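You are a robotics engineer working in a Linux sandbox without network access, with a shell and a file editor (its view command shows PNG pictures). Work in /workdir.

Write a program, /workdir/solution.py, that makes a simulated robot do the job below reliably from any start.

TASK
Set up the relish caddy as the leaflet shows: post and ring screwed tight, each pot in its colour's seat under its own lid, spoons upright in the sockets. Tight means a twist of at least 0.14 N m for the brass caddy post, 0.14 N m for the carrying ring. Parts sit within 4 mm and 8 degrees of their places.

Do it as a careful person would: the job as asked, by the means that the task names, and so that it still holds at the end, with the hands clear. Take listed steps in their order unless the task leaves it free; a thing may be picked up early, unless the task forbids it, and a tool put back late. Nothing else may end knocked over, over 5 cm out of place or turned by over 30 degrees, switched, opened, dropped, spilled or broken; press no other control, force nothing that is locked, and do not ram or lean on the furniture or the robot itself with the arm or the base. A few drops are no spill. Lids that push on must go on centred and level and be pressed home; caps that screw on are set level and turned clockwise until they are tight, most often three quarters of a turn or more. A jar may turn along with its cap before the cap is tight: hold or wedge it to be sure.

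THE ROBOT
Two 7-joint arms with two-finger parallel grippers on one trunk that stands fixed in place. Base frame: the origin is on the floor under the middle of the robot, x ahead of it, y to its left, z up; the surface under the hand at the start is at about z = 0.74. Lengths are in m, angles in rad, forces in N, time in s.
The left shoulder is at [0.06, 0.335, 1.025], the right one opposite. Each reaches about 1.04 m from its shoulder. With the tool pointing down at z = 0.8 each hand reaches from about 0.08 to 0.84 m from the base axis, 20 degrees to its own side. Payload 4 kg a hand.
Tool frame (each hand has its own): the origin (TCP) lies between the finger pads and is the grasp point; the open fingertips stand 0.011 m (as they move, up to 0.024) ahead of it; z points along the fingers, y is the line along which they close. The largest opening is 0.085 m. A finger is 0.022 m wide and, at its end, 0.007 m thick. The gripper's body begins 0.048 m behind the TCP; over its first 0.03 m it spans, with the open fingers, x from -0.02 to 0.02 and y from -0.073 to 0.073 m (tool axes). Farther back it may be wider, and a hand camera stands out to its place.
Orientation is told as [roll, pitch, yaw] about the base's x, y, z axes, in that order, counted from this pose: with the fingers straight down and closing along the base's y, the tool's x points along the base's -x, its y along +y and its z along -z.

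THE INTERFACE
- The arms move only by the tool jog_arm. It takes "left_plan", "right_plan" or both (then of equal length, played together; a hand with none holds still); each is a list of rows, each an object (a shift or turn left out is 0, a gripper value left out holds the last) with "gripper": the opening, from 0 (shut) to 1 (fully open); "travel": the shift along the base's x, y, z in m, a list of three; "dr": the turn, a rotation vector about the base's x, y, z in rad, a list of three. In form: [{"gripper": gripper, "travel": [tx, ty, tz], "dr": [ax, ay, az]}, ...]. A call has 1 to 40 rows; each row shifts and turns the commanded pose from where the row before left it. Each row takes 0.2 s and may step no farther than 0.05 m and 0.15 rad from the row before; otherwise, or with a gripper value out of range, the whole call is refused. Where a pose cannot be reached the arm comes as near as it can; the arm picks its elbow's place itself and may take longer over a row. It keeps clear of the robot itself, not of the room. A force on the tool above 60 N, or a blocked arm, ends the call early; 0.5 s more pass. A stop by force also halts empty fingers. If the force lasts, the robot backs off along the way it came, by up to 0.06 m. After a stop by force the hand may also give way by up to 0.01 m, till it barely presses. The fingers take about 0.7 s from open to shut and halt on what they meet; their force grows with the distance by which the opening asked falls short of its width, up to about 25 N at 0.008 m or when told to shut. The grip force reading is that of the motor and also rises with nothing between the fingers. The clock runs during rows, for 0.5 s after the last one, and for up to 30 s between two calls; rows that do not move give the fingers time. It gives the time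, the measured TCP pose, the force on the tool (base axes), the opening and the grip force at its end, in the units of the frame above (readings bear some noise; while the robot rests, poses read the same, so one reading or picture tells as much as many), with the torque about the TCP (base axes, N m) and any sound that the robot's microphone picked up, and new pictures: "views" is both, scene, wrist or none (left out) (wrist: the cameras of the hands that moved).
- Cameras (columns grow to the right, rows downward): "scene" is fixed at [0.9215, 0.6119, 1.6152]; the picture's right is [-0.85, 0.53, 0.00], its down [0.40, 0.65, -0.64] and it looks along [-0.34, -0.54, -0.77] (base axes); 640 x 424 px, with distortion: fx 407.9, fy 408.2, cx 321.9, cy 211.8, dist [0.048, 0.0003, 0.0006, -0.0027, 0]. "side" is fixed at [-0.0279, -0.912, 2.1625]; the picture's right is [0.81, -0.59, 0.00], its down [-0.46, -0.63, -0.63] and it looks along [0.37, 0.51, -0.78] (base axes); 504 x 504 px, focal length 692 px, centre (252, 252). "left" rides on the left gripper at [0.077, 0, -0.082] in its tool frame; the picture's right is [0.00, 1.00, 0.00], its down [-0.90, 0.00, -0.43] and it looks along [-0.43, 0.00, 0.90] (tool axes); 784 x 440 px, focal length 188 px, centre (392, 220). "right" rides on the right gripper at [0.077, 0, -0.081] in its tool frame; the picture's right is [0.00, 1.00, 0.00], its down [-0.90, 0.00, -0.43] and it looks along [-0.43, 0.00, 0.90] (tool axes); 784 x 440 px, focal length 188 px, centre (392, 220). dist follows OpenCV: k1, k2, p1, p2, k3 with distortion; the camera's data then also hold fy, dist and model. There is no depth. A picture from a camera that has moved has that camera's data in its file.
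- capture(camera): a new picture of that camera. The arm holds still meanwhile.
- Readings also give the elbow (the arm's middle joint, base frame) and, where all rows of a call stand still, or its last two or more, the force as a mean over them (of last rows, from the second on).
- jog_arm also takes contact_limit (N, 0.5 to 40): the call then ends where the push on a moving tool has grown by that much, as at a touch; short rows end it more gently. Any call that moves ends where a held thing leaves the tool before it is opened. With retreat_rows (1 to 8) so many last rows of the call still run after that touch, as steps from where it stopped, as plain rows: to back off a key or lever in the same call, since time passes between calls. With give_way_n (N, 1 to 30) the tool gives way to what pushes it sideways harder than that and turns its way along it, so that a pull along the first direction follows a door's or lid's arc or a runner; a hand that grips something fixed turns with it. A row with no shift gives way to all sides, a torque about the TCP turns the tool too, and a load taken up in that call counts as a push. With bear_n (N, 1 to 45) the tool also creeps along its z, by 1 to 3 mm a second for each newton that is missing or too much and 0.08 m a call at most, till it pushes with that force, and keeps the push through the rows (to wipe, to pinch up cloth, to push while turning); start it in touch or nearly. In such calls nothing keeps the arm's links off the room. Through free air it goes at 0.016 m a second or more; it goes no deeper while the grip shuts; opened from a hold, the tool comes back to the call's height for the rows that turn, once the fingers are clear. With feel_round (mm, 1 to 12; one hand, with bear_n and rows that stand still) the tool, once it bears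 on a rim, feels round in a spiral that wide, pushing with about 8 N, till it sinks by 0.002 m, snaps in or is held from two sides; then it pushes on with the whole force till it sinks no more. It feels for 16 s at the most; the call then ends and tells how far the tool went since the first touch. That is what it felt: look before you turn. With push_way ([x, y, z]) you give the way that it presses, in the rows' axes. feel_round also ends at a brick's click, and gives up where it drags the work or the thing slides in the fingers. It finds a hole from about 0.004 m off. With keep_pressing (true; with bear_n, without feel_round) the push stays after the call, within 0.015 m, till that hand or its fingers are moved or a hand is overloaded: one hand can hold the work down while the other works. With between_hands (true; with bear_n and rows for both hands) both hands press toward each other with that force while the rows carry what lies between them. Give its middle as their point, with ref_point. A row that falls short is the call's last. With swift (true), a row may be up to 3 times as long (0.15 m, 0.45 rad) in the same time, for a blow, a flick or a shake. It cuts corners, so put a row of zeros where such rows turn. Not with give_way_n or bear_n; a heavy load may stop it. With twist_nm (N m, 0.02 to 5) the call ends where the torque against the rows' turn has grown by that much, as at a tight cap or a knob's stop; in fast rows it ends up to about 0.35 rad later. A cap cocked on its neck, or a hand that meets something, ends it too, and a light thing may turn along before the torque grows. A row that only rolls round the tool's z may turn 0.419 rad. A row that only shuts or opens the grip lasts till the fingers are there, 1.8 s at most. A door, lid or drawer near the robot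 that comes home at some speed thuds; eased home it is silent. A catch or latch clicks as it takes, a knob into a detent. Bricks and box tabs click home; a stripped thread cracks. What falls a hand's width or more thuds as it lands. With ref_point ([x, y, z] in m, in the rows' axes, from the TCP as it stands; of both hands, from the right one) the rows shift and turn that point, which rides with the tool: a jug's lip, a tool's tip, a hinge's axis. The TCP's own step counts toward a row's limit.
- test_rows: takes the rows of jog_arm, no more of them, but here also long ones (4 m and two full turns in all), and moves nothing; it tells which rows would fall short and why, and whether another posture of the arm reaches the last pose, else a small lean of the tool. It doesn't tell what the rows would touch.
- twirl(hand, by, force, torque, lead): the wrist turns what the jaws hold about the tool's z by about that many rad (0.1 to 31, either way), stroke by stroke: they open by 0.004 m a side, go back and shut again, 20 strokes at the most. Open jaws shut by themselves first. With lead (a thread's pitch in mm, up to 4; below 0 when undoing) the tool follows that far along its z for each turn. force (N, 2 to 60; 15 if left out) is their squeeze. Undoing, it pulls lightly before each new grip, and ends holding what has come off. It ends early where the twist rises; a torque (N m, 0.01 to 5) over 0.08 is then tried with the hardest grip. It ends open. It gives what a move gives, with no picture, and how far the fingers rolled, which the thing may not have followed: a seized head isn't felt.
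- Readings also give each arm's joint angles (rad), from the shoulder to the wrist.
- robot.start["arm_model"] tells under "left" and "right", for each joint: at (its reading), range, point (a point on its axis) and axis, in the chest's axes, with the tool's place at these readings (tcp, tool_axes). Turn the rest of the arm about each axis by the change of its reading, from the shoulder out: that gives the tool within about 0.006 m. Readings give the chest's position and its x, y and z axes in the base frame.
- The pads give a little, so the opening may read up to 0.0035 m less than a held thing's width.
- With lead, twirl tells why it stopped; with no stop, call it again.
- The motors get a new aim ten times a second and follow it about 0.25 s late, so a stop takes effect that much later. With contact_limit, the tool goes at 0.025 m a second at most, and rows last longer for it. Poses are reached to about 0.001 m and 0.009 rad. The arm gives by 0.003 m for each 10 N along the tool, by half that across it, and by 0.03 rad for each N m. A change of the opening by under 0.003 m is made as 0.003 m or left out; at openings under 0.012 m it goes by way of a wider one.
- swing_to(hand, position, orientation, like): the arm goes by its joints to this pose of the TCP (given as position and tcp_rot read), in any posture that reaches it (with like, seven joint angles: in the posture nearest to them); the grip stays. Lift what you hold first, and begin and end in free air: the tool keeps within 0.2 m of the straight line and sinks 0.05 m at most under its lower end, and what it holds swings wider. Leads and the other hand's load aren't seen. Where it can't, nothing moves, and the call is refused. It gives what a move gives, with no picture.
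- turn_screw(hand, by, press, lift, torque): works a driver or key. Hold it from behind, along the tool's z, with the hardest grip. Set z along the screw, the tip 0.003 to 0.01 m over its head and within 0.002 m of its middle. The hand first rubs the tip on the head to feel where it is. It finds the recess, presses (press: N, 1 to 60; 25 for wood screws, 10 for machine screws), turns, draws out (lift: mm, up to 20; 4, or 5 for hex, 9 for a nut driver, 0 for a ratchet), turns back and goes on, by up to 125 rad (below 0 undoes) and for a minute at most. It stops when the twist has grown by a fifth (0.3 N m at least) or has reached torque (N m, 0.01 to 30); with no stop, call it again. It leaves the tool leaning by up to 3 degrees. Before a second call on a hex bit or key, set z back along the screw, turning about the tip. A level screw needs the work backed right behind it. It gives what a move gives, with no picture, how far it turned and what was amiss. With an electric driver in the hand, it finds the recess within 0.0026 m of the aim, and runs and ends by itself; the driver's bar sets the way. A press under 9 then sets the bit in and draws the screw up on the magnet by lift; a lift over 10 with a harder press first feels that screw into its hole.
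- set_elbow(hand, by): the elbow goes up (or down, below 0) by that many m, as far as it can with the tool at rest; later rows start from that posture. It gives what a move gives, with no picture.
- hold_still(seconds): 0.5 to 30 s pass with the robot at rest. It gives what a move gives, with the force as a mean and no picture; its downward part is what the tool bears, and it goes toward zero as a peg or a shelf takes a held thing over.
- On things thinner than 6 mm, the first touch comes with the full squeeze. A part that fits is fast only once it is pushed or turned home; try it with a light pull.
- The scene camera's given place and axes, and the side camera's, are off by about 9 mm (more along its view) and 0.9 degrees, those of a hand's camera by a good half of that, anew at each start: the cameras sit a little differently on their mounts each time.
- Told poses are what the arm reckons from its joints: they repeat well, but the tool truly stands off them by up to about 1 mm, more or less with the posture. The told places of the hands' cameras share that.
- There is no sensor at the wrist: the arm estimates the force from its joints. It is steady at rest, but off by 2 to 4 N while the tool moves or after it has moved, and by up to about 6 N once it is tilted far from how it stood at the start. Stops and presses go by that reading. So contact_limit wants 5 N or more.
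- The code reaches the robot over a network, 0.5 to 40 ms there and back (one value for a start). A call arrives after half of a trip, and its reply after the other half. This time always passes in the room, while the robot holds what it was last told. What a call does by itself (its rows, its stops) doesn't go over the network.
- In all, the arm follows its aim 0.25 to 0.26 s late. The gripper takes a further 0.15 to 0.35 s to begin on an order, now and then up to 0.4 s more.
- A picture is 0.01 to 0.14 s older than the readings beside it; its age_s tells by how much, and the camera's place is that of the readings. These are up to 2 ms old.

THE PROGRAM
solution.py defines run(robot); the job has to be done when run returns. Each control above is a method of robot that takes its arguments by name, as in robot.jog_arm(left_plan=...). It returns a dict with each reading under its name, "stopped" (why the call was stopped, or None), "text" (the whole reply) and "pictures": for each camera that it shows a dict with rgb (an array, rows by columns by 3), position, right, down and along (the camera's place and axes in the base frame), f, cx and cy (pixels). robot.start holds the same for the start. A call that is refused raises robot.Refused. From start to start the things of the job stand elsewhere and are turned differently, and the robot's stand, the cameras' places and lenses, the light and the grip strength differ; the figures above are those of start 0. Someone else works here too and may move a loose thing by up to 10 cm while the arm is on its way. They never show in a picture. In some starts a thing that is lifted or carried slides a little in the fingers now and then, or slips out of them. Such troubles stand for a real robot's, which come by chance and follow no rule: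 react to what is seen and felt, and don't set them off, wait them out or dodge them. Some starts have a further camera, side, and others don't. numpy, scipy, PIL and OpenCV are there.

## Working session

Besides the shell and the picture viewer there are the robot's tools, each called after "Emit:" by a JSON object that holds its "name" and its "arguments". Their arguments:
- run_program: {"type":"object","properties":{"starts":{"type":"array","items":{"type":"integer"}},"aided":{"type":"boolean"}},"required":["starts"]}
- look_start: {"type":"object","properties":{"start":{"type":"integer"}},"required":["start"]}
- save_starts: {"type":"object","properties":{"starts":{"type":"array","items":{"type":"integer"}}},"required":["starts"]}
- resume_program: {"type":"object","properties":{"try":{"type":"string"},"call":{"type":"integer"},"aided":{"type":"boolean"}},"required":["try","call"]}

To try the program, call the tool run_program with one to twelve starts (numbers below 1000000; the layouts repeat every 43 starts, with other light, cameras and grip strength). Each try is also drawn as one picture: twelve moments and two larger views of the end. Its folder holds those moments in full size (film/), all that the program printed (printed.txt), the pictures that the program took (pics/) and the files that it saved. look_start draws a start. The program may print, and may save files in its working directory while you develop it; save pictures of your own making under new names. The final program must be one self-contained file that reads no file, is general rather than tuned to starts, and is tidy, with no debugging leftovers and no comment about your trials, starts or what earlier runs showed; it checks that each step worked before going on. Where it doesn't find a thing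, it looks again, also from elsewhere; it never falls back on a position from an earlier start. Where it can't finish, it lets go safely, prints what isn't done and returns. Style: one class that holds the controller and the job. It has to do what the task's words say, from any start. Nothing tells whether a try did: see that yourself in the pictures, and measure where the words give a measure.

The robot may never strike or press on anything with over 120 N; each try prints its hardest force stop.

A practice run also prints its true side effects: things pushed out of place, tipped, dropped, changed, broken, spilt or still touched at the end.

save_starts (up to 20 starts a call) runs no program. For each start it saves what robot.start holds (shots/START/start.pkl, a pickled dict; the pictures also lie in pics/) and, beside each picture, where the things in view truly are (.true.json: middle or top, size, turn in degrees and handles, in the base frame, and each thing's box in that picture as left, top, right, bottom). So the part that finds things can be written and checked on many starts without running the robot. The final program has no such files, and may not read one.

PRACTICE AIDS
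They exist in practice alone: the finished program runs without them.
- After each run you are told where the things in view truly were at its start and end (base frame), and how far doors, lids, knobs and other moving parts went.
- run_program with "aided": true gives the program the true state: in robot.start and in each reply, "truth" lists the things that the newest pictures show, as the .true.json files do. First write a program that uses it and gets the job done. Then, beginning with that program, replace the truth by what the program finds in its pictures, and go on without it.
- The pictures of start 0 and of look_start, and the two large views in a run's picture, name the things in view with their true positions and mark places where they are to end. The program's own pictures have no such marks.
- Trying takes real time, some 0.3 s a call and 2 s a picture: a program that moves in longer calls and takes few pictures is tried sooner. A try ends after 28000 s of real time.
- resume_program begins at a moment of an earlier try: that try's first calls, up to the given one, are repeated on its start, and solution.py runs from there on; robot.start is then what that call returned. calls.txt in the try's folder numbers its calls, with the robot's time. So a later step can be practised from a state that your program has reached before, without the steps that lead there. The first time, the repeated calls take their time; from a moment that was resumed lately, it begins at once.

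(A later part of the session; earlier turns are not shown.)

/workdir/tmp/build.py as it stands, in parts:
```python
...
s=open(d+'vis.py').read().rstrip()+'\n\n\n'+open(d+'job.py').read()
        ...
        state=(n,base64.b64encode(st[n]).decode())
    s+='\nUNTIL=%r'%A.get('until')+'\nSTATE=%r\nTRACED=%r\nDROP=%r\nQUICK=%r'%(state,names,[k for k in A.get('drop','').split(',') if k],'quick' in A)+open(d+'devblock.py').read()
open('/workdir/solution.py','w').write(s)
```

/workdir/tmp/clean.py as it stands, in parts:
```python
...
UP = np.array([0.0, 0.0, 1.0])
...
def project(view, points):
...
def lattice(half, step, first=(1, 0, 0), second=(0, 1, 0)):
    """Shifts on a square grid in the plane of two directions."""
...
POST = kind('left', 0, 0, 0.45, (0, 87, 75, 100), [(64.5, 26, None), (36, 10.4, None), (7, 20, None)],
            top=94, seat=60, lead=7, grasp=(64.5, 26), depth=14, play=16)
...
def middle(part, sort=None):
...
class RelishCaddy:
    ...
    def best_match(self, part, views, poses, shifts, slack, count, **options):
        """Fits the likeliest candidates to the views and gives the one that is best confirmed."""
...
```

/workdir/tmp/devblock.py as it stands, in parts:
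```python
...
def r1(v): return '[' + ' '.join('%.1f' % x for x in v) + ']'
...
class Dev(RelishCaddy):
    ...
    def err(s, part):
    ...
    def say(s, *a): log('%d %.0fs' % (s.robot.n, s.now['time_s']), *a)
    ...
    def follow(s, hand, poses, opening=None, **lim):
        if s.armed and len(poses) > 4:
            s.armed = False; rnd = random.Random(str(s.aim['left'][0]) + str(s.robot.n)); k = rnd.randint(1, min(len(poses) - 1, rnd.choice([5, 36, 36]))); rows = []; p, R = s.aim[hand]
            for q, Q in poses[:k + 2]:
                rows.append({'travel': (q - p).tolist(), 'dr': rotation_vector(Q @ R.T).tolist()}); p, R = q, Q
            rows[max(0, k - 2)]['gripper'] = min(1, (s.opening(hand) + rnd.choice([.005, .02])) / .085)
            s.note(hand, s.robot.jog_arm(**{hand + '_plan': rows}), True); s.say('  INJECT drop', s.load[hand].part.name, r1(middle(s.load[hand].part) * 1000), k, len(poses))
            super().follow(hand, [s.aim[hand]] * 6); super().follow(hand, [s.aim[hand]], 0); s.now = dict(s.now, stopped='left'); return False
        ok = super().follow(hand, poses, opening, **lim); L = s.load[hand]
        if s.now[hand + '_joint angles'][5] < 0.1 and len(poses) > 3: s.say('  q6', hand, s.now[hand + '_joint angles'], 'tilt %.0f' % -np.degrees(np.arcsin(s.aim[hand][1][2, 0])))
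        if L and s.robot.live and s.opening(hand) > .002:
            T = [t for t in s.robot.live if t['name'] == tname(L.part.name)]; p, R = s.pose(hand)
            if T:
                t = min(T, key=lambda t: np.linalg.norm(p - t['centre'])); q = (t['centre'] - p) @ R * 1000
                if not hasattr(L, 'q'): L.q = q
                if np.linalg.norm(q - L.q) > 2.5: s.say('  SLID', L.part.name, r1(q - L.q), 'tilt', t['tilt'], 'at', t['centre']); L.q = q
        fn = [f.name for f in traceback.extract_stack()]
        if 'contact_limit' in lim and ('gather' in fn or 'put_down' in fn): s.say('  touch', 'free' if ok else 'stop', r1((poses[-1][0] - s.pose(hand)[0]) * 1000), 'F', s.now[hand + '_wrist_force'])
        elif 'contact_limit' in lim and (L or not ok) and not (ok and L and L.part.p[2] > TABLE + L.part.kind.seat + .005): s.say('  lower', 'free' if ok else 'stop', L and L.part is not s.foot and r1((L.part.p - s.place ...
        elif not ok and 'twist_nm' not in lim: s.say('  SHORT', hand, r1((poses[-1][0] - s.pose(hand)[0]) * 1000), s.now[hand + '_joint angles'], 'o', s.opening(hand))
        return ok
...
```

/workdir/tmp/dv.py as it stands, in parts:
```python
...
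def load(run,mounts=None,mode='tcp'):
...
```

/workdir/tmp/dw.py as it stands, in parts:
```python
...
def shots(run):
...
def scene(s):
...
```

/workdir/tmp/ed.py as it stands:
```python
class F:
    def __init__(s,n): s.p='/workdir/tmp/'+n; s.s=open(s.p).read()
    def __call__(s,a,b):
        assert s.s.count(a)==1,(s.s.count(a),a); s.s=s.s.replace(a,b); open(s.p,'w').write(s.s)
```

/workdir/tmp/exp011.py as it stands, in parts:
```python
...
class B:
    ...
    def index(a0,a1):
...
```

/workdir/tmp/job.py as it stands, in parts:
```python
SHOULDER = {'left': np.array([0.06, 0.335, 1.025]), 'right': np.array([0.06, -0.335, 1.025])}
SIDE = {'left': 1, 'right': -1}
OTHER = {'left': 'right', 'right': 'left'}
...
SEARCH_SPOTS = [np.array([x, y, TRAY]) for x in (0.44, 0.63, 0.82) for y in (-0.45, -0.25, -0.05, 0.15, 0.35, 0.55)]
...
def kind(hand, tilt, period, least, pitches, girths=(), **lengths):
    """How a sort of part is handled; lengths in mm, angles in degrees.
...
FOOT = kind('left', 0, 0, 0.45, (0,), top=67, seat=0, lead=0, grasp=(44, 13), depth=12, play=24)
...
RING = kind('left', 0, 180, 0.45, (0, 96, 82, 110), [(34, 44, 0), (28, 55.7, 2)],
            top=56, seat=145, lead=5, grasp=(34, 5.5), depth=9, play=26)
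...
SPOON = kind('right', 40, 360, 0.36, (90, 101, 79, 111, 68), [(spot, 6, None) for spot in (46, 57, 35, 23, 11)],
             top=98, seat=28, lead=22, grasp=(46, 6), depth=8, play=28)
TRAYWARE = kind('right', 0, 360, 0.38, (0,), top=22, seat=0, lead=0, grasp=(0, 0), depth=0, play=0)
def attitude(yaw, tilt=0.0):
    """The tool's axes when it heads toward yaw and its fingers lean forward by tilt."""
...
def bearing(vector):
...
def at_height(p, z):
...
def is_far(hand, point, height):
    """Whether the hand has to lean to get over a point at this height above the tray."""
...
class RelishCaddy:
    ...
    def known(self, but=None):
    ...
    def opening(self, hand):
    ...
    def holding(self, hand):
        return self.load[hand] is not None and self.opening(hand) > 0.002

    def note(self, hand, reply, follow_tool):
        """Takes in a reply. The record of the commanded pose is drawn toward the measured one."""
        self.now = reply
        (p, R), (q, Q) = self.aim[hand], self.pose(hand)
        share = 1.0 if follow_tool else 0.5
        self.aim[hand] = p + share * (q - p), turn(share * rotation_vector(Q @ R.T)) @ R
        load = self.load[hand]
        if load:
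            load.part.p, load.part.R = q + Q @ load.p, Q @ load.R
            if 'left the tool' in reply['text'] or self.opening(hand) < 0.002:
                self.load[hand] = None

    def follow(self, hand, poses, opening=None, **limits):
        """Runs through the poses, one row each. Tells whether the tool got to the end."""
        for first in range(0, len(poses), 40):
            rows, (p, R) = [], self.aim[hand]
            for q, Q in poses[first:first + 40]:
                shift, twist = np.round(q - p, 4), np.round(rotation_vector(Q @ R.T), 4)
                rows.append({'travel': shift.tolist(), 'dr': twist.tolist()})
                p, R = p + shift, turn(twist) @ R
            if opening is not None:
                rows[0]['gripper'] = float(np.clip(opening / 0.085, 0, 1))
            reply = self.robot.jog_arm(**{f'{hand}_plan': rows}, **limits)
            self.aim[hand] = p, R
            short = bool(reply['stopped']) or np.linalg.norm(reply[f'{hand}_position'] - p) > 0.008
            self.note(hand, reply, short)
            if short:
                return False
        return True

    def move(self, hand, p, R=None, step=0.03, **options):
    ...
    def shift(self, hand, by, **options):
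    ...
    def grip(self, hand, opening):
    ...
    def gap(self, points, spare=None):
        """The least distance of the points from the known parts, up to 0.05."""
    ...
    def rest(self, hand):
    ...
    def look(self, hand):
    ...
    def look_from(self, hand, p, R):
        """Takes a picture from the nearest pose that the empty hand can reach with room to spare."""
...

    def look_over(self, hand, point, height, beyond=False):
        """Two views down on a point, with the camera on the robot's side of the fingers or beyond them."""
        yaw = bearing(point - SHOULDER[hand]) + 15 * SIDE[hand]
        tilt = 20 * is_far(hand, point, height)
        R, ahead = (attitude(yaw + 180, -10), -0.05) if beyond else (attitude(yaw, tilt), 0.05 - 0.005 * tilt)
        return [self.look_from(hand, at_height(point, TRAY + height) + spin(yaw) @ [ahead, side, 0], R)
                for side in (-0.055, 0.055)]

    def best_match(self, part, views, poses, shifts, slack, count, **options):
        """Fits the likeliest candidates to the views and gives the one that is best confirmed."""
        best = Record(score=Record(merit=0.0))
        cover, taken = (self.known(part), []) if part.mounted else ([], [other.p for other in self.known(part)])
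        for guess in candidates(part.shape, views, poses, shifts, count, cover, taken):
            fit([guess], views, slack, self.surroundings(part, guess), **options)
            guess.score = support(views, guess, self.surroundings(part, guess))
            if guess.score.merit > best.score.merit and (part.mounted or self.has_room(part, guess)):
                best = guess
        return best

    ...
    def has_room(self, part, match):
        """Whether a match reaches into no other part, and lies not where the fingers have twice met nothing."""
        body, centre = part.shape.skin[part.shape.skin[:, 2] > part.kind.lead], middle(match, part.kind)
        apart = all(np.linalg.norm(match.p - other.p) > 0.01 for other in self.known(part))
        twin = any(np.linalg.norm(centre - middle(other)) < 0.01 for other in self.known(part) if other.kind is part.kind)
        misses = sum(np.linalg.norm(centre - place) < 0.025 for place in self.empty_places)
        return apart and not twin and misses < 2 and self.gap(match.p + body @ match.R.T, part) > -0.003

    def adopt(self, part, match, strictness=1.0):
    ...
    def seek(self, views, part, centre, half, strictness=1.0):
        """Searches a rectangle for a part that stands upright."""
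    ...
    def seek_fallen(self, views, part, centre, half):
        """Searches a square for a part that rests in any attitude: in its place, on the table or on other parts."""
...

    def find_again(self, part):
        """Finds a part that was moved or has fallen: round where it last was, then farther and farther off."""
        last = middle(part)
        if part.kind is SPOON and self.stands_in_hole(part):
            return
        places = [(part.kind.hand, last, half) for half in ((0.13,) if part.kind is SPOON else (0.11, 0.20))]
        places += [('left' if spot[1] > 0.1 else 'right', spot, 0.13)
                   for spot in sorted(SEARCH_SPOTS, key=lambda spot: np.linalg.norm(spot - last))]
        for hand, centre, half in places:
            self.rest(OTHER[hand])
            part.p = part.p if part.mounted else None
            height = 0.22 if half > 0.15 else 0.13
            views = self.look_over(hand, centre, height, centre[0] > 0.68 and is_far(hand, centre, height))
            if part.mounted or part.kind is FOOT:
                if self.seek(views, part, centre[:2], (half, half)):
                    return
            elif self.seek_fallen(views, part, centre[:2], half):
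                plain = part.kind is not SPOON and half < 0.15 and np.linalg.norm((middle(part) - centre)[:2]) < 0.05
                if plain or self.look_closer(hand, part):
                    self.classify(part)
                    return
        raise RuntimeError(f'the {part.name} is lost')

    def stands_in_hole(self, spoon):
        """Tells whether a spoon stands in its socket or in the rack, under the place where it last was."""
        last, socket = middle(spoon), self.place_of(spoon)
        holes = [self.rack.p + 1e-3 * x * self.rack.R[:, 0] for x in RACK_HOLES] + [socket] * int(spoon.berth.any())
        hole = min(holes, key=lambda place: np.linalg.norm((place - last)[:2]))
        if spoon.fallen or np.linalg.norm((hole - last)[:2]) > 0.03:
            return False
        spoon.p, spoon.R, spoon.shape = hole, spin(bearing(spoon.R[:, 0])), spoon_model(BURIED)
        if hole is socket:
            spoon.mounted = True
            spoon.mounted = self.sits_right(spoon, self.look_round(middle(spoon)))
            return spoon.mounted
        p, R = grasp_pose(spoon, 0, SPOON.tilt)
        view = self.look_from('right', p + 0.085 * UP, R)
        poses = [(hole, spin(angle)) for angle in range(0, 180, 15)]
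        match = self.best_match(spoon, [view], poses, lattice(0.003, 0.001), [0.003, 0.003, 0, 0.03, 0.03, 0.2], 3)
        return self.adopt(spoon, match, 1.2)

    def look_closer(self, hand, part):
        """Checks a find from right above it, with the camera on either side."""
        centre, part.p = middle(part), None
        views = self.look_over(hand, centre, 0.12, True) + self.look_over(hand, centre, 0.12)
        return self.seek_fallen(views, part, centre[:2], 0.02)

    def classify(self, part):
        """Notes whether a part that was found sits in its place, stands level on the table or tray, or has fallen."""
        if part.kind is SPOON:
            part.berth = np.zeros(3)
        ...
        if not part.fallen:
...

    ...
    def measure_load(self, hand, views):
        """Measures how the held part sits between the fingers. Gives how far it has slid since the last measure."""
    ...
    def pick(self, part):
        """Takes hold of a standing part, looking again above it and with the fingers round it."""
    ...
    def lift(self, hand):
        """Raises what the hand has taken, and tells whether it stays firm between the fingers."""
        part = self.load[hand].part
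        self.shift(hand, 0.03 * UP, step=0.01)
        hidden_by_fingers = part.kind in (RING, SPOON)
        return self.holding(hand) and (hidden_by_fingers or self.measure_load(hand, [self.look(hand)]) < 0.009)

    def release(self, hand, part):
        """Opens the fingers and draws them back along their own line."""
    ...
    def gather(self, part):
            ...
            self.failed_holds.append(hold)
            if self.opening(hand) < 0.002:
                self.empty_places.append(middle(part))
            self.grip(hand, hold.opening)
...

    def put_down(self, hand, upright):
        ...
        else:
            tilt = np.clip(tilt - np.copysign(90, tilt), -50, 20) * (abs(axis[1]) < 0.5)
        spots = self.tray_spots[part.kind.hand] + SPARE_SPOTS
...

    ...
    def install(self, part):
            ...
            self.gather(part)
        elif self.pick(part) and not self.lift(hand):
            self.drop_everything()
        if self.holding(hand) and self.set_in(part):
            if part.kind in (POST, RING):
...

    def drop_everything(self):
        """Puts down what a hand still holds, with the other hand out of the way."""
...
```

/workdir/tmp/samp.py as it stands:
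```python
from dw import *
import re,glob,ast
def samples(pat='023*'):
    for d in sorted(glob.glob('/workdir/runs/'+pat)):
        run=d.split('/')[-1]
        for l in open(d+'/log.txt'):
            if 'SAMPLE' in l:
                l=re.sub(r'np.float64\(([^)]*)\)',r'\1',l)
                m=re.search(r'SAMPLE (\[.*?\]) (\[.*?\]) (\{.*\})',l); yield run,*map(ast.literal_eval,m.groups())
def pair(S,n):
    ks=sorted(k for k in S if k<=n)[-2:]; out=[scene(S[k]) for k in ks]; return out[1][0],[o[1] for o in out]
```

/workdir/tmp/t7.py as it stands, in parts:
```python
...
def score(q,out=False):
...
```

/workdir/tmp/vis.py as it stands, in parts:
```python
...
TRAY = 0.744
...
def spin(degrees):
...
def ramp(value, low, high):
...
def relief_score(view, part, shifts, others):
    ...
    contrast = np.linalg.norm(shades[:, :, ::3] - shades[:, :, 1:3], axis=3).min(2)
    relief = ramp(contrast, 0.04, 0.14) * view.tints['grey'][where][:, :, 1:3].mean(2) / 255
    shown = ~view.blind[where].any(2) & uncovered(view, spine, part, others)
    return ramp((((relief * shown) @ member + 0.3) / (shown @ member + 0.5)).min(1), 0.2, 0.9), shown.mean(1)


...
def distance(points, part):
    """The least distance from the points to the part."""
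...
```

View /workdir/tmp/a.png

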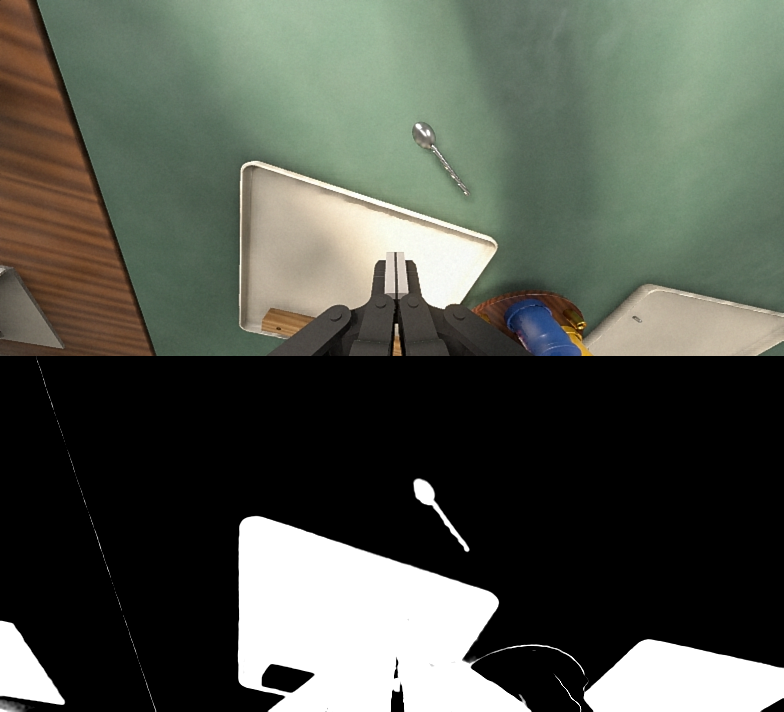

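```bash
cd /workdir/tmp; cat > t40.py <<'E'
from dw import *
S=shots('025_start46'); ims=[]
for ks in ((118,120),(122,124),(126,128),(130,132)):
    ks=[max(k for k in S if k<=n) for n in ks]
    (job,a),(_,b)=scene(S[ks[0]]),scene(S[ks[1]]); vs=[a,b]; part=job.post
    T=[t for t in b.truth if 'post' in t['name']][0]; c=np.array(T['centre'])
    g=job.best_match(part,vs,[(c-0.047*UP,np.eye(3))],lattice(.004,.002),[0.01, 0.01, 0.008, 0.2, 0.2, 0.2],2,widths=(5,4,3,2,1.5,1.5))
    print(ks,c,T['tilt'],g.score,g.score.merit and np.round(1e3*(middle(g,POST)-c),1))
    for v in vs:
        x,y=np.int32(project(v,c)); im=np.pad(v.rgb,((80,80),(80,80),(0,0)))[max(y,0):y+160,max(x,0):x+160]
        ims.append(cv2.resize(im,(320,320),interpolation=cv2.INTER_CUBIC))
cv2.imwrite('a.png',np.vstack([np.hstack(ims[:4]),np.hstack(ims[4:])])[...,::-1])
E
python3 t40.py | sed 's/np.float64//g'
```

```text
[118, 120] [0.721 0.172 0.815] 0 namespace(edges=(0.3906211871431223), tint=(0.9882352941176471), share=(0.6219512195121951), merit=(0.3906211871431223)) [-2.2 -3.1  6. ]
[122, 124] [0.721 0.172 0.815] 0 namespace(edges=(0.5485735430740881), tint=(0.992), share=(1.0), merit=(0.5485735430740881)) [-1.1 -1.7 -0.6]
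[126, 128] [0.721 0.172 0.815] 0 namespace(edges=(0.4822862116503138), tint=(0.952), share=(1.0), merit=(0.4822862116503138)) [-0.3 -1.1 -0.5]
[130, 132] [0.721 0.172 0.815] 0 namespace(edges=(0.5417197719583297), tint=(0.7924696944304787), share=(0.41666666666666663), merit=(0.5417197719583297)) [-4.   0.2 -1.2]
```

View /workdir/tmp/a.png

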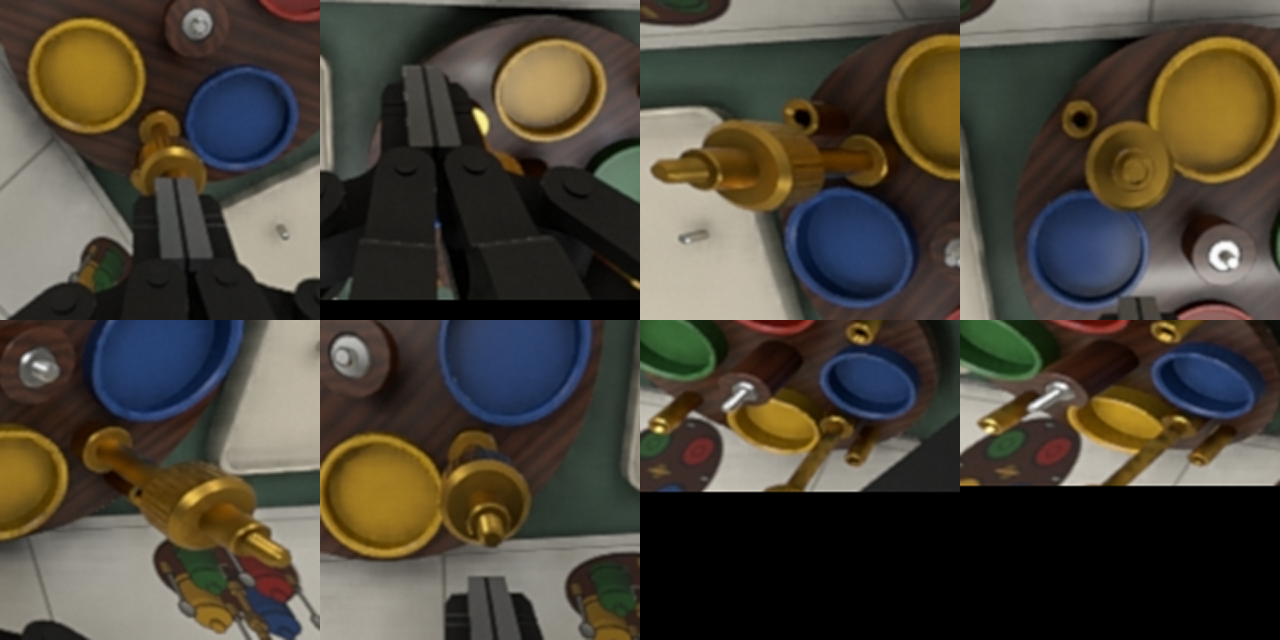

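```bash
cd /workdir/tmp; python3 - <<'E'
from ed import F
v=F('vis.py')
v('''    relief = ramp(contrast, 0.04, 0.14) * view.tints['grey'][where][:, :, 1:3].mean(2) / 255
''','''    grey = view.tints['grey'][where] / 255
    relief = np.maximum(ramp(contrast, 0.04, 0.14), 1 - grey[:, :, ::3].max(2)) * grey[:, :, 1:3].mean(2)
''')
j=F('job.py')
j('''            if 'left the tool' in reply['text'] or self.opening(hand) < 0.002:
''','''            if self.opening(hand) < 0.002:
''')
j('''            self.note(hand, reply, short)
            if short:
''','''            self.note(hand, reply, short)
            if self.load[hand] and 'left the tool' in reply['text']:
                self.grip(hand, 0)
            if short:
''')
j('''        return self.load[hand] is not None and self.opening(hand) > 0.002
''','''        return self.load[hand] is not None
''')
j('''        """Raises what the hand has taken, and tells whether it stays firm between the fingers."""
        part = self.load[hand].part
        self.shift(hand, 0.03 * UP, step=0.01)
        hidden_by_fingers = part.kind in (RING, SPOON)
        return self.holding(hand) and (hidden_by_fingers or self.measure_load(hand, [self.look(hand)]) < 0.009)
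''','''        """Raises what the hand has taken, and sets it back if it doesn't stay firm between the fingers."""
        part, start = self.load[hand].part, self.aim[hand][0]
        firm = self.shift(hand, 0.03 * UP, step=0.01) and self.holding(hand)
        if firm and part.kind not in (RING, SPOON):
            firm = self.measure_load(hand, [self.look(hand)]) < 0.009
        if not firm and self.holding(hand):
            self.move(hand, start, step=0.003, contact_limit=7)
            self.release(hand, part)
''')
j('''        elif self.pick(part) and not self.lift(hand):
            self.drop_everything()
''','''        elif self.pick(part):
            self.lift(hand)
''')
j('''np.copysign(90, tilt), -50, 20)''','''np.copysign(90, tilt), -25, 20)''')
# four views
a=j.s.index('    def look_over'); b=j.s.index('    def best_match')
j(j.s[a:b],'''    def look_over(self, hand, point, height, beyond=False):
        """Two views down on a point, with the camera on the robot's side of the fingers or beyond them."""
        yaw = bearing(point - SHOULDER[hand]) + 15 * SIDE[hand]
        tilt = 20 * is_far(hand, point, height)
        R, ahead = (attitude(yaw + 180, -10), -0.05) if beyond else (attitude(yaw, tilt), 0.05 - 0.005 * tilt)
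        return [self.look_from(hand, at_height(point, TRAY + height) + spin(yaw) @ [ahead, side, 0], R)
                for side in (-0.055, 0.055)]

''')
a=j.s.index('    def find_again'); b=j.s.index('    def stands_in_hole')
j(j.s[a:b],'''    def find_again(self, part):
        """Finds a part that was moved or has fallen: round where it last was, then farther and farther off."""
        last = middle(part)
        if part.kind is SPOON and self.stands_in_hole(part):
            return
        places = [(part.kind.hand, last, half) for half in ((0.13,) if part.kind is SPOON else (0.11, 0.20))]
        places += [('left' if spot[1] > 0.1 else 'right', spot, 0.13)
                   for spot in sorted(SEARCH_SPOTS, key=lambda spot: np.linalg.norm(spot - last))]
        for hand, centre, half in places:
            self.rest(OTHER[hand])
            if not self.search(hand, part, centre, half):
                continue
            close = half < 0.15 and np.linalg.norm((middle(part) - centre)[:2]) < 0.05
            if close or self.search(hand, part, middle(part), 0.02):
                return
        raise RuntimeError(f'the {part.name} is lost')

    def search(self, hand, part, centre, half):
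        """Looks down on a square from four sides, and tells whether the part is in it."""
        upright = part.mounted or part.kind is FOOT
        part.p = part.p if upright else None
        height = 0.22 if half > 0.15 else 0.165 if part.kind is POST else 0.125
        views = self.look_over(hand, centre, height, True) + self.look_over(hand, centre, height)
        if upright:
            return self.seek(views, part, centre[:2], (half, half))
        found = self.seek_fallen(views, part, centre[:2], half)
        if found:
            self.classify(part)
        return found

''')
a=j.s.index('    def look_closer'); b=j.s.index('    def classify')
j(j.s[a:b],'')
j('''        return apart and not twin and misses < 2 and self.gap(match.p + body @ match.R.T, part) > -0.003
''','''        spine = match.p + np.outer([0.1, 0.5, 0.9], part.kind.top * match.R[:, 2])
        perched = part.kind is SPOON and any(max(distance(point[None], tray) for point in spine) < 0.006
                                             for tray in self.known() if tray.kind is TRAYWARE)
        return apart and not twin and not perched and misses < 2 and self.gap(match.p + body @ match.R.T, part) > -0.003
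''')
d=F('devblock.py')
d('''            s.note(hand, s.robot.jog_arm(**{hand + '_plan': rows}), True); s.say('  INJECT drop', s.load[hand].part.name, r1(middle(s.load[hand].part) * 1000), k, len(poses))''',
'''            P = s.load[hand].part; s.note(hand, s.robot.jog_arm(**{hand + '_plan': rows}), True); s.say('  INJECT drop', P.name, r1(middle(P) * 1000), k, len(poses))''')
E
python3 build.py; cat > t41.py <<'E'
from samp import *
last=None; lo,hi=map(int,sys.argv[1:3])
for i,(run,ns,lp,T) in enumerate(samples()):
    if not lo<=i<hi: continue
    if run!=last: S=shots(run); last=run; seen=[]
    out=[]
    for n1,n2,c,half in ((ns[1],ns[0],np.array(lp),0.13),(ns[3],ns[2],np.array(T['centre'])+0.003,0.02)):
        job,vs=pair(S,n1); part=[s for s in job.spoons if s.p is None][-1]; vs+=pair(S,n2)[1]; t0=time.time()
        ms=[]; ad=job.adopt; job.adopt=lambda p,m,*a:(ms.append(m),ad(p,m,*a))[1]
        ok=job.seek_fallen(vs,part,c[:2],half); m=ms[0]
        e=m.score.merit and np.abs(err(vs[0],part,m)[:3]).max()
        out.append('%.2f(%.2f) err %3.0f %3.0fs'%(m.score.merit,getattr(m.score,'tint',0),e,time.time()-t0))
    print(i,'off %3.0f'%(1e3*np.abs(np.array(T['centre'])-lp)[:2].max()),*out,T['centre'],flush=True)
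E
(python3 t41.py 0 12 > o1.txt 2>&1 &); timeout 570 python3 t41.py 12 24 > o2.txt 2>&1; cat o1.txt o2.txt
```

```text
0 off  67 0.55(0.84) err   2  10s 0.49(0.83) err   3   1s [0.826, -0.199, 0.743]
1 off 172 0.36(0.60) err 241 132s 0.54(0.77) err   2   1s [0.782, -0.09, 0.753]
2 off 132 0.53(0.93) err   3  11s 0.44(0.65) err   1   7s [0.831, -0.292, 0.752]
3 off 184 0.34(0.72) err 298 162s 0.51(0.88) err   2   1s [0.826, -0.22, 0.753]
4 off  76 0.51(0.72) err   3  10s 0.50(0.83) err   3   1s [0.774, -0.134, 0.743]
5 off 114 0.51(0.71) err   2  10s 0.43(0.89) err   2   6s [0.797, -0.261, 0.743]
6 off  88 0.48(0.76) err   3 106s 0.45(0.72) err   1   5s [0.791, -0.3, 0.751]
12 off  57 0.38(0.57) err 181 132s 0.32(0.40) err   0   4s [0.673, -0.035, 0.747]
13 off 192 0.31(0.42) err   2 111s 0.58(0.89) err   1   1s [0.836, -0.178, 0.743]
14 off 127 0.34(0.60) err 136 111s 0.40(0.83) err   1   4s [0.839, -0.203, 0.747]
15 off 232 0.62(0.72) err   1  10s 0.49(0.91) err   1   1s [0.896, -0.243, 0.743]
16 off 114 0.49(0.69) err   5  11s 0.47(0.84) err   0  15s [0.813, -0.055, 0.743]
17 off 141 0.34(0.57) err   1 129s 0.40(0.97) err   1   3s [0.754, 0.056, 0.743]
18 off  88 0.48(0.91) err   1  10s 0.52(1.00) err   2   1s [0.848, -0.198, 0.75]
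19 off 206 0.50(0.67) err   2  10s 0.55(0.95) err   2   1s [0.921, -0.312, 0.743]
```

```bash
cd /workdir/tmp; python3 - <<'E'
from ed import F
j=F('job.py')
j('''        upright = part.mounted or part.kind is FOOT
        part.p = part.p if upright else None
''','''        upright = part is self.foot or part is self.turntable and part.mounted
        if not upright:
            part.p, part.mounted = None, False
''')
j('''            self.drop_everything()
            part.mounted = False
            self.find_again(part)
''','''            self.drop_everything()
            part.mounted = False
            self.find_again(part)
''')
d=F('devblock.py')
d('''k = rnd.randint(1, min(len(poses) - 1, rnd.choice([5, 36, 36])))''','''k = rnd.randint(rnd.choice([1, len(poses) // 2]), len(poses) - 1); k = min(k, 36)''')
E
cd ..; python3 tmp/build.py dev "drop=red,blue" quick until=spoon
```

```text
(no output)
```

Emit:
{"name": "run_program", "arguments": {"starts": [50,51,52,53,54,55], "aided": true}}

```text
start 50: the program ran to its end; ended at 1119 s after 556 calls; force stops 0; side effects: none; picture: runs/026_start50/film.png
truly, at the start (base frame, m): caddy foot middle [0.639, 0.166, 0.773], turned 72.0 degrees; caddy turntable middle [0.618, 0.482, 0.761], turned -53.0 degrees; red relish pot middle [0.625, -0.14, 0.771], turned -91.0 degrees; red pot lid middle [0.537, -0.062, 0.759], turned -91.0 degrees; green relish pot middle [0.629, 0.012, 0.771], turned -91.0 degrees; green pot lid middle [0.533, -0.214, 0.759], turned -91.0 degrees; yellow relish pot middle [0.623, -0.216, 0.771], turned -91.0 degrees; yellow pot lid middle [0.539, 0.014, 0.759], turned -91.0 degrees; blue relish pot middle [0.627, -0.064, 0.771], turned -91.0 degrees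; blue pot lid middle [0.535, -0.138, 0.759], turned -91.0 degrees; relish spoon middle [0.711, -0.014, 0.793], turned -91.0 degrees; relish spoon middle [0.709, -0.074, 0.793], turned -91.0 degrees; relish spoon middle [0.708, -0.134, 0.793], turned -91.0 degrees; relish spoon middle [0.706, -0.194, 0.793], turned -91.0 degrees; brass caddy post middle [0.697, 0.334, 0.791], turned -88.0 degrees; carrying ring middle [0.547, 0.33, 0.771], turned -88.0 degrees
truly, at the end (base frame, m): caddy foot middle [0.639, 0.166, 0.773], turned 72.0 degrees; caddy turntable middle [0.639, 0.167, 0.777], turned -107.0 degrees; red relish pot middle [0.61, 0.22, 0.795], turned 70.0 degrees; red pot lid middle [0.609, 0.22, 0.831], turned 28.0 degrees; green relish pot middle [0.587, 0.137, 0.795], turned -69.0 degrees; green pot lid middle [0.587, 0.137, 0.831], turned -63.0 degrees; yellow relish pot middle [0.668, 0.114, 0.795], turned 29.0 degrees; yellow pot lid middle [0.668, 0.115, 0.831], turned 31.0 degrees; blue relish pot middle [0.692, 0.196, 0.795], turned 113.0 degrees; blue pot lid middle [0.691, 0.196, 0.831], turned -5.0 degrees; relish spoon middle [0.711, -0.014, 0.793], turned -91.0 degrees; relish spoon middle [0.709, -0.074, 0.793], turned -91.0 degrees; relish spoon middle [0.708, -0.134, 0.793], turned -91.0 degrees; relish spoon middle [0.706, -0.194, 0.793], turned -91.0 degrees; brass caddy post middle [0.639, 0.166, 0.847], turned 171.0 degrees; carrying ring middle [0.639, 0.166, 0.917], turned 110.0 degrees
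Stopped: until
Not done: spoon 1, spoon 2, spoon 3, spoon 4
real 1614 cpu 235 MB 309

start 51: the program ran to its end; ended at 1200 s after 493 calls; force stops 0; side effects: none; picture: runs/026_start51/film.png
truly, at the start (base frame, m): caddy foot middle [0.581, 0.194, 0.773], turned 88.0 degrees; caddy turntable middle [0.609, 0.537, 0.761], turned -51.0 degrees; red relish pot middle [0.627, -0.106, 0.771], turned -93.0 degrees; red pot lid middle [0.541, -0.025, 0.759], turned -93.0 degrees; green relish pot middle [0.636, 0.046, 0.771], turned -93.0 degrees; green pot lid middle [0.533, -0.177, 0.759], turned -93.0 degrees; yellow relish pot middle [0.623, -0.182, 0.771], turned -93.0 degrees; yellow pot lid middle [0.546, 0.051, 0.759], turned -93.0 degrees; blue relish pot middle [0.631, -0.03, 0.771], turned -93.0 degrees; blue pot lid middle [0.537, -0.101, 0.759], turned -93.0 degrees; relish spoon middle [0.716, 0.017, 0.793], turned -93.0 degrees; relish spoon middle [0.713, -0.043, 0.793], turned -93.0 degrees; relish spoon middle [0.71, -0.102, 0.793], turned -93.0 degrees; relish spoon middle [0.706, -0.162, 0.793], turned -93.0 degrees; brass caddy post middle [0.694, 0.393, 0.791], turned -86.0 degrees; carrying ring middle [0.544, 0.383, 0.771], turned -86.0 degrees
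truly, at the end (base frame, m): caddy foot middle [0.581, 0.195, 0.773], turned 88.0 degrees; caddy turntable middle [0.582, 0.194, 0.777], turned -103.0 degrees; red relish pot middle [0.55, 0.244, 0.795], turned -133.0 degrees; red pot lid middle [0.549, 0.243, 0.831], turned -151.0 degrees; green relish pot middle [0.531, 0.161, 0.795], turned -60.0 degrees; green pot lid middle [0.532, 0.162, 0.831], turned -61.0 degrees; yellow relish pot middle [0.615, 0.143, 0.795], turned 32.0 degrees; yellow pot lid middle [0.615, 0.144, 0.831], turned 33.0 degrees; blue relish pot middle [0.617, -0.039, 0.769], turned 119.0 degrees; blue pot lid middle [0.537, -0.101, 0.759], turned -93.0 degrees; relish spoon middle [0.716, 0.017, 0.793], turned -93.0 degrees; relish spoon middle [0.713, -0.043, 0.793], turned -93.0 degrees; relish spoon middle [0.71, -0.102, 0.793], turned -93.0 degrees; relish spoon middle [0.706, -0.162, 0.793], turned -93.0 degrees; brass caddy post middle [0.581, 0.195, 0.847], turned 177.0 degrees; carrying ring middle [0.581, 0.195, 0.917], turned 115.0 degrees
SKIP the blue pot does not go into its place
Stopped: until
Not done: spoon 1, spoon 2, spoon 3, spoon 4
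real 2402 cpu 916 MB 308

start 52: the program ran to its end; ended at 999 s after 518 calls; force stops 0; side effects: none; picture: runs/026_start52/film.png
truly, at the start (base frame, m): caddy foot middle [0.536, 0.142, 0.773], turned 0.0 degrees; caddy turntable middle [0.613, 0.47, 0.761], turned -56.0 degrees; red relish pot middle [0.627, -0.209, 0.771], turned -89.0 degrees; red pot lid middle [0.536, -0.135, 0.759], turned -89.0 degrees; green relish pot middle [0.624, -0.057, 0.771], turned -89.0 degrees; green pot lid middle [0.539, -0.287, 0.759], turned -89.0 degrees; yellow relish pot middle [0.629, -0.285, 0.771], turned -89.0 degrees; yellow pot lid middle [0.534, -0.059, 0.759], turned -89.0 degrees; blue relish pot middle [0.626, -0.133, 0.771], turned -89.0 degrees; blue pot lid middle [0.537, -0.211, 0.759], turned -89.0 degrees; relish spoon middle [0.707, -0.08, 0.793], turned -89.0 degrees; relish spoon middle [0.708, -0.14, 0.793], turned -89.0 degrees; relish spoon middle [0.709, -0.2, 0.793], turned -89.0 degrees; relish spoon middle [0.71, -0.26, 0.793], turned -89.0 degrees; brass caddy post middle [0.686, 0.319, 0.791], turned -91.0 degrees; carrying ring middle [0.536, 0.321, 0.771], turned -91.0 degrees
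truly, at the end (base frame, m): caddy foot middle [0.536, 0.142, 0.773], turned 0.0 degrees; caddy turntable middle [0.536, 0.142, 0.777], turned -103.0 degrees; red relish pot middle [0.503, 0.193, 0.795], turned -148.0 degrees; red pot lid middle [0.502, 0.194, 0.831], turned -28.0 degrees; green relish pot middle [0.486, 0.11, 0.795], turned -56.0 degrees; green pot lid middle [0.487, 0.109, 0.831], turned -57.0 degrees; yellow relish pot middle [0.569, 0.092, 0.795], turned 35.0 degrees; yellow pot lid middle [0.569, 0.093, 0.831], turned 33.0 degrees; blue relish pot middle [0.587, 0.175, 0.795], turned -177.0 degrees; blue pot lid middle [0.586, 0.176, 0.831], turned 109.0 degrees; relish spoon middle [0.707, -0.08, 0.793], turned -89.0 degrees; relish spoon middle [0.708, -0.14, 0.793], turned -89.0 degrees; relish spoon middle [0.709, -0.2, 0.793], turned -89.0 degrees; relish spoon middle [0.71, -0.26, 0.793], turned -89.0 degrees; brass caddy post middle [0.536, 0.142, 0.847], turned 169.0 degrees; carrying ring middle [0.536, 0.142, 0.917], turned 110.0 degrees
Stopped: until
Not done: spoon 1, spoon 2, spoon 3, spoon 4
real 1391 cpu 160 MB 308

start 53: the program ran to its end; ended at 1315 s after 557 calls; force stops 0; side effects: none; picture: runs/026_start53/film.png
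truly, at the start (base frame, m): caddy foot middle [0.67, 0.094, 0.773], turned 53.0 degrees; caddy turntable middle [0.661, 0.444, 0.761], turned -57.0 degrees; red relish pot middle [0.677, -0.229, 0.771], turned -91.0 degrees; red pot lid middle [0.588, -0.152, 0.759], turned -91.0 degrees; green relish pot middle [0.679, -0.077, 0.771], turned -91.0 degrees; green pot lid middle [0.586, -0.304, 0.759], turned -91.0 degrees; yellow relish pot middle [0.676, -0.305, 0.771], turned -91.0 degrees; yellow pot lid middle [0.589, -0.076, 0.759], turned -91.0 degrees; blue relish pot middle [0.678, -0.153, 0.771], turned -91.0 degrees; blue pot lid middle [0.587, -0.228, 0.759], turned -91.0 degrees; relish spoon middle [0.761, -0.102, 0.793], turned -91.0 degrees; relish spoon middle [0.76, -0.162, 0.793], turned -91.0 degrees; relish spoon middle [0.759, -0.222, 0.793], turned -91.0 degrees; relish spoon middle [0.758, -0.282, 0.793], turned -91.0 degrees; brass caddy post middle [0.731, 0.292, 0.791], turned -92.0 degrees; carrying ring middle [0.581, 0.297, 0.771], turned -92.0 degrees
truly, at the end (base frame, m): caddy foot middle [0.67, 0.094, 0.773], turned 53.0 degrees; caddy turntable middle [0.67, 0.095, 0.777], turned -114.0 degrees; red relish pot middle [0.647, 0.151, 0.795], turned -15.0 degrees; red pot lid middle [0.646, 0.151, 0.831], turned 83.0 degrees; green relish pot middle [0.614, 0.072, 0.795], turned -72.0 degrees; green pot lid middle [0.615, 0.072, 0.831], turned -70.0 degrees; yellow relish pot middle [0.692, 0.039, 0.795], turned 23.0 degrees; yellow pot lid middle [0.692, 0.04, 0.831], turned 24.0 degrees; blue relish pot middle [0.726, 0.117, 0.795], turned -141.0 degrees; blue pot lid middle [0.725, 0.118, 0.831], turned -65.0 degrees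; relish spoon middle [0.761, -0.102, 0.793], turned -91.0 degrees; relish spoon middle [0.762, -0.161, 0.793], turned -90.0 degrees; relish spoon middle [0.759, -0.222, 0.793], turned -91.0 degrees; relish spoon middle [0.758, -0.282, 0.793], turned -91.0 degrees; brass caddy post middle [0.67, 0.094, 0.847], turned 168.0 degrees; carrying ring middle [0.67, 0.094, 0.917], turned 110.0 degrees
Stopped: until
Not done: spoon 1, spoon 2, spoon 3, spoon 4
real 2268 cpu 656 MB 320

start 54: the program ran to its end; ended at 93 s after 31 calls; force stops 0; side effects: none; picture: runs/026_start54/film.png
truly, at the start (base frame, m): caddy foot middle [0.614, 0.103, 0.773], turned -44.0 degrees; caddy turntable middle [0.647, 0.424, 0.761], turned -48.0 degrees; red relish pot middle [0.683, -0.222, 0.771], turned -90.0 degrees; red pot lid middle [0.592, -0.147, 0.759], turned -90.0 degrees; green relish pot middle [0.681, -0.071, 0.771], turned -90.0 degrees; green pot lid middle [0.593, -0.299, 0.759], turned -90.0 degrees; yellow relish pot middle [0.683, -0.298, 0.771], turned -90.0 degrees; yellow pot lid middle [0.591, -0.071, 0.759], turned -90.0 degrees; blue relish pot middle [0.682, -0.147, 0.771], turned -90.0 degrees; blue pot lid middle [0.593, -0.223, 0.759], turned -90.0 degrees; relish spoon middle [0.764, -0.094, 0.793], turned -90.0 degrees; relish spoon middle [0.764, -0.154, 0.793], turned -90.0 degrees; relish spoon middle [0.765, -0.214, 0.793], turned -90.0 degrees; relish spoon middle [0.765, -0.274, 0.793], turned -90.0 degrees; brass caddy post middle [0.741, 0.285, 0.791], turned -83.0 degrees; carrying ring middle [0.592, 0.266, 0.771], turned -83.0 degrees
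truly, at the end (base frame, m): caddy foot middle [0.614, 0.103, 0.773], turned -44.0 degrees; caddy turntable middle [0.647, 0.424, 0.761], turned -48.0 degrees; red relish pot middle [0.683, -0.222, 0.771], turned -90.0 degrees; red pot lid middle [0.592, -0.147, 0.759], turned -90.0 degrees; green relish pot middle [0.681, -0.071, 0.771], turned -90.0 degrees; green pot lid middle [0.593, -0.299, 0.759], turned -90.0 degrees; yellow relish pot middle [0.683, -0.298, 0.771], turned -90.0 degrees; yellow pot lid middle [0.591, -0.071, 0.759], turned -90.0 degrees; blue relish pot middle [0.682, -0.147, 0.771], turned -90.0 degrees; blue pot lid middle [0.593, -0.223, 0.759], turned -90.0 degrees; relish spoon middle [0.764, -0.094, 0.793], turned -90.0 degrees; relish spoon middle [0.764, -0.154, 0.793], turned -90.0 degrees; relish spoon middle [0.765, -0.214, 0.793], turned -90.0 degrees; relish spoon middle [0.765, -0.274, 0.793], turned -90.0 degrees; brass caddy post middle [0.741, 0.285, 0.791], turned -83.0 degrees; carrying ring middle [0.592, 0.266, 0.771], turned -83.0 degrees
Stopped: could not find: ring
Not done: foot, turntable, post, ring, yellow pot, blue pot, red pot, green pot, yellow lid, blue lid, red lid, green lid, spoon 1, spoon 2, spoon 3, spoon 4
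real 146 cpu 33 MB 309

start 55: the program ran to its end; ended at 869 s after 457 calls; force stops 0; side effects: none; picture: runs/026_start55/film.png
truly, at the start (base frame, m): caddy foot middle [0.647, 0.06, 0.773], turned -171.0 degrees; caddy turntable middle [0.665, 0.404, 0.761], turned -58.0 degrees; red relish pot middle [0.677, -0.262, 0.771], turned -89.0 degrees; red pot lid middle [0.586, -0.187, 0.759], turned -89.0 degrees; green relish pot middle [0.675, -0.11, 0.771], turned -89.0 degrees; green pot lid middle [0.589, -0.339, 0.759], turned -89.0 degrees; yellow relish pot middle [0.679, -0.338, 0.771], turned -89.0 degrees; yellow pot lid middle [0.585, -0.111, 0.759], turned -89.0 degrees; blue relish pot middle [0.676, -0.186, 0.771], turned -89.0 degrees; blue pot lid middle [0.587, -0.263, 0.759], turned -89.0 degrees; relish spoon middle [0.757, -0.132, 0.793], turned -89.0 degrees; relish spoon middle [0.758, -0.192, 0.793], turned -89.0 degrees; relish spoon middle [0.759, -0.252, 0.793], turned -89.0 degrees; relish spoon middle [0.76, -0.312, 0.793], turned -89.0 degrees; brass caddy post middle [0.733, 0.251, 0.791], turned -93.0 degrees; carrying ring middle [0.583, 0.258, 0.771], turned -93.0 degrees
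truly, at the end (base frame, m): caddy foot middle [0.647, 0.06, 0.773], turned -171.0 degrees; caddy turntable middle [0.647, 0.061, 0.777], turned -114.0 degrees; red relish pot middle [0.624, 0.117, 0.795], turned -152.0 degrees; red pot lid middle [0.623, 0.117, 0.831], turned 71.0 degrees; green relish pot middle [0.592, 0.038, 0.795], turned -69.0 degrees; green pot lid middle [0.593, 0.038, 0.831], turned -68.0 degrees; yellow relish pot middle [0.67, 0.005, 0.795], turned 25.0 degrees; yellow pot lid middle [0.67, 0.006, 0.831], turned 27.0 degrees; blue relish pot middle [0.703, 0.084, 0.795], turned 124.0 degrees; blue pot lid middle [0.702, 0.085, 0.831], turned 125.0 degrees; relish spoon middle [0.757, -0.132, 0.793], turned -89.0 degrees; relish spoon middle [0.758, -0.192, 0.793], turned -89.0 degrees; relish spoon middle [0.759, -0.252, 0.793], turned -89.0 degrees; relish spoon middle [0.76, -0.312, 0.793], turned -89.0 degrees; brass caddy post middle [0.647, 0.06, 0.847], turned 167.0 degrees; carrying ring middle [0.647, 0.06, 0.917], turned 110.0 degrees
Stopped: until
Not done: spoon 1, spoon 2, spoon 3, spoon 4
real 1266 cpu 114 MB 309
```

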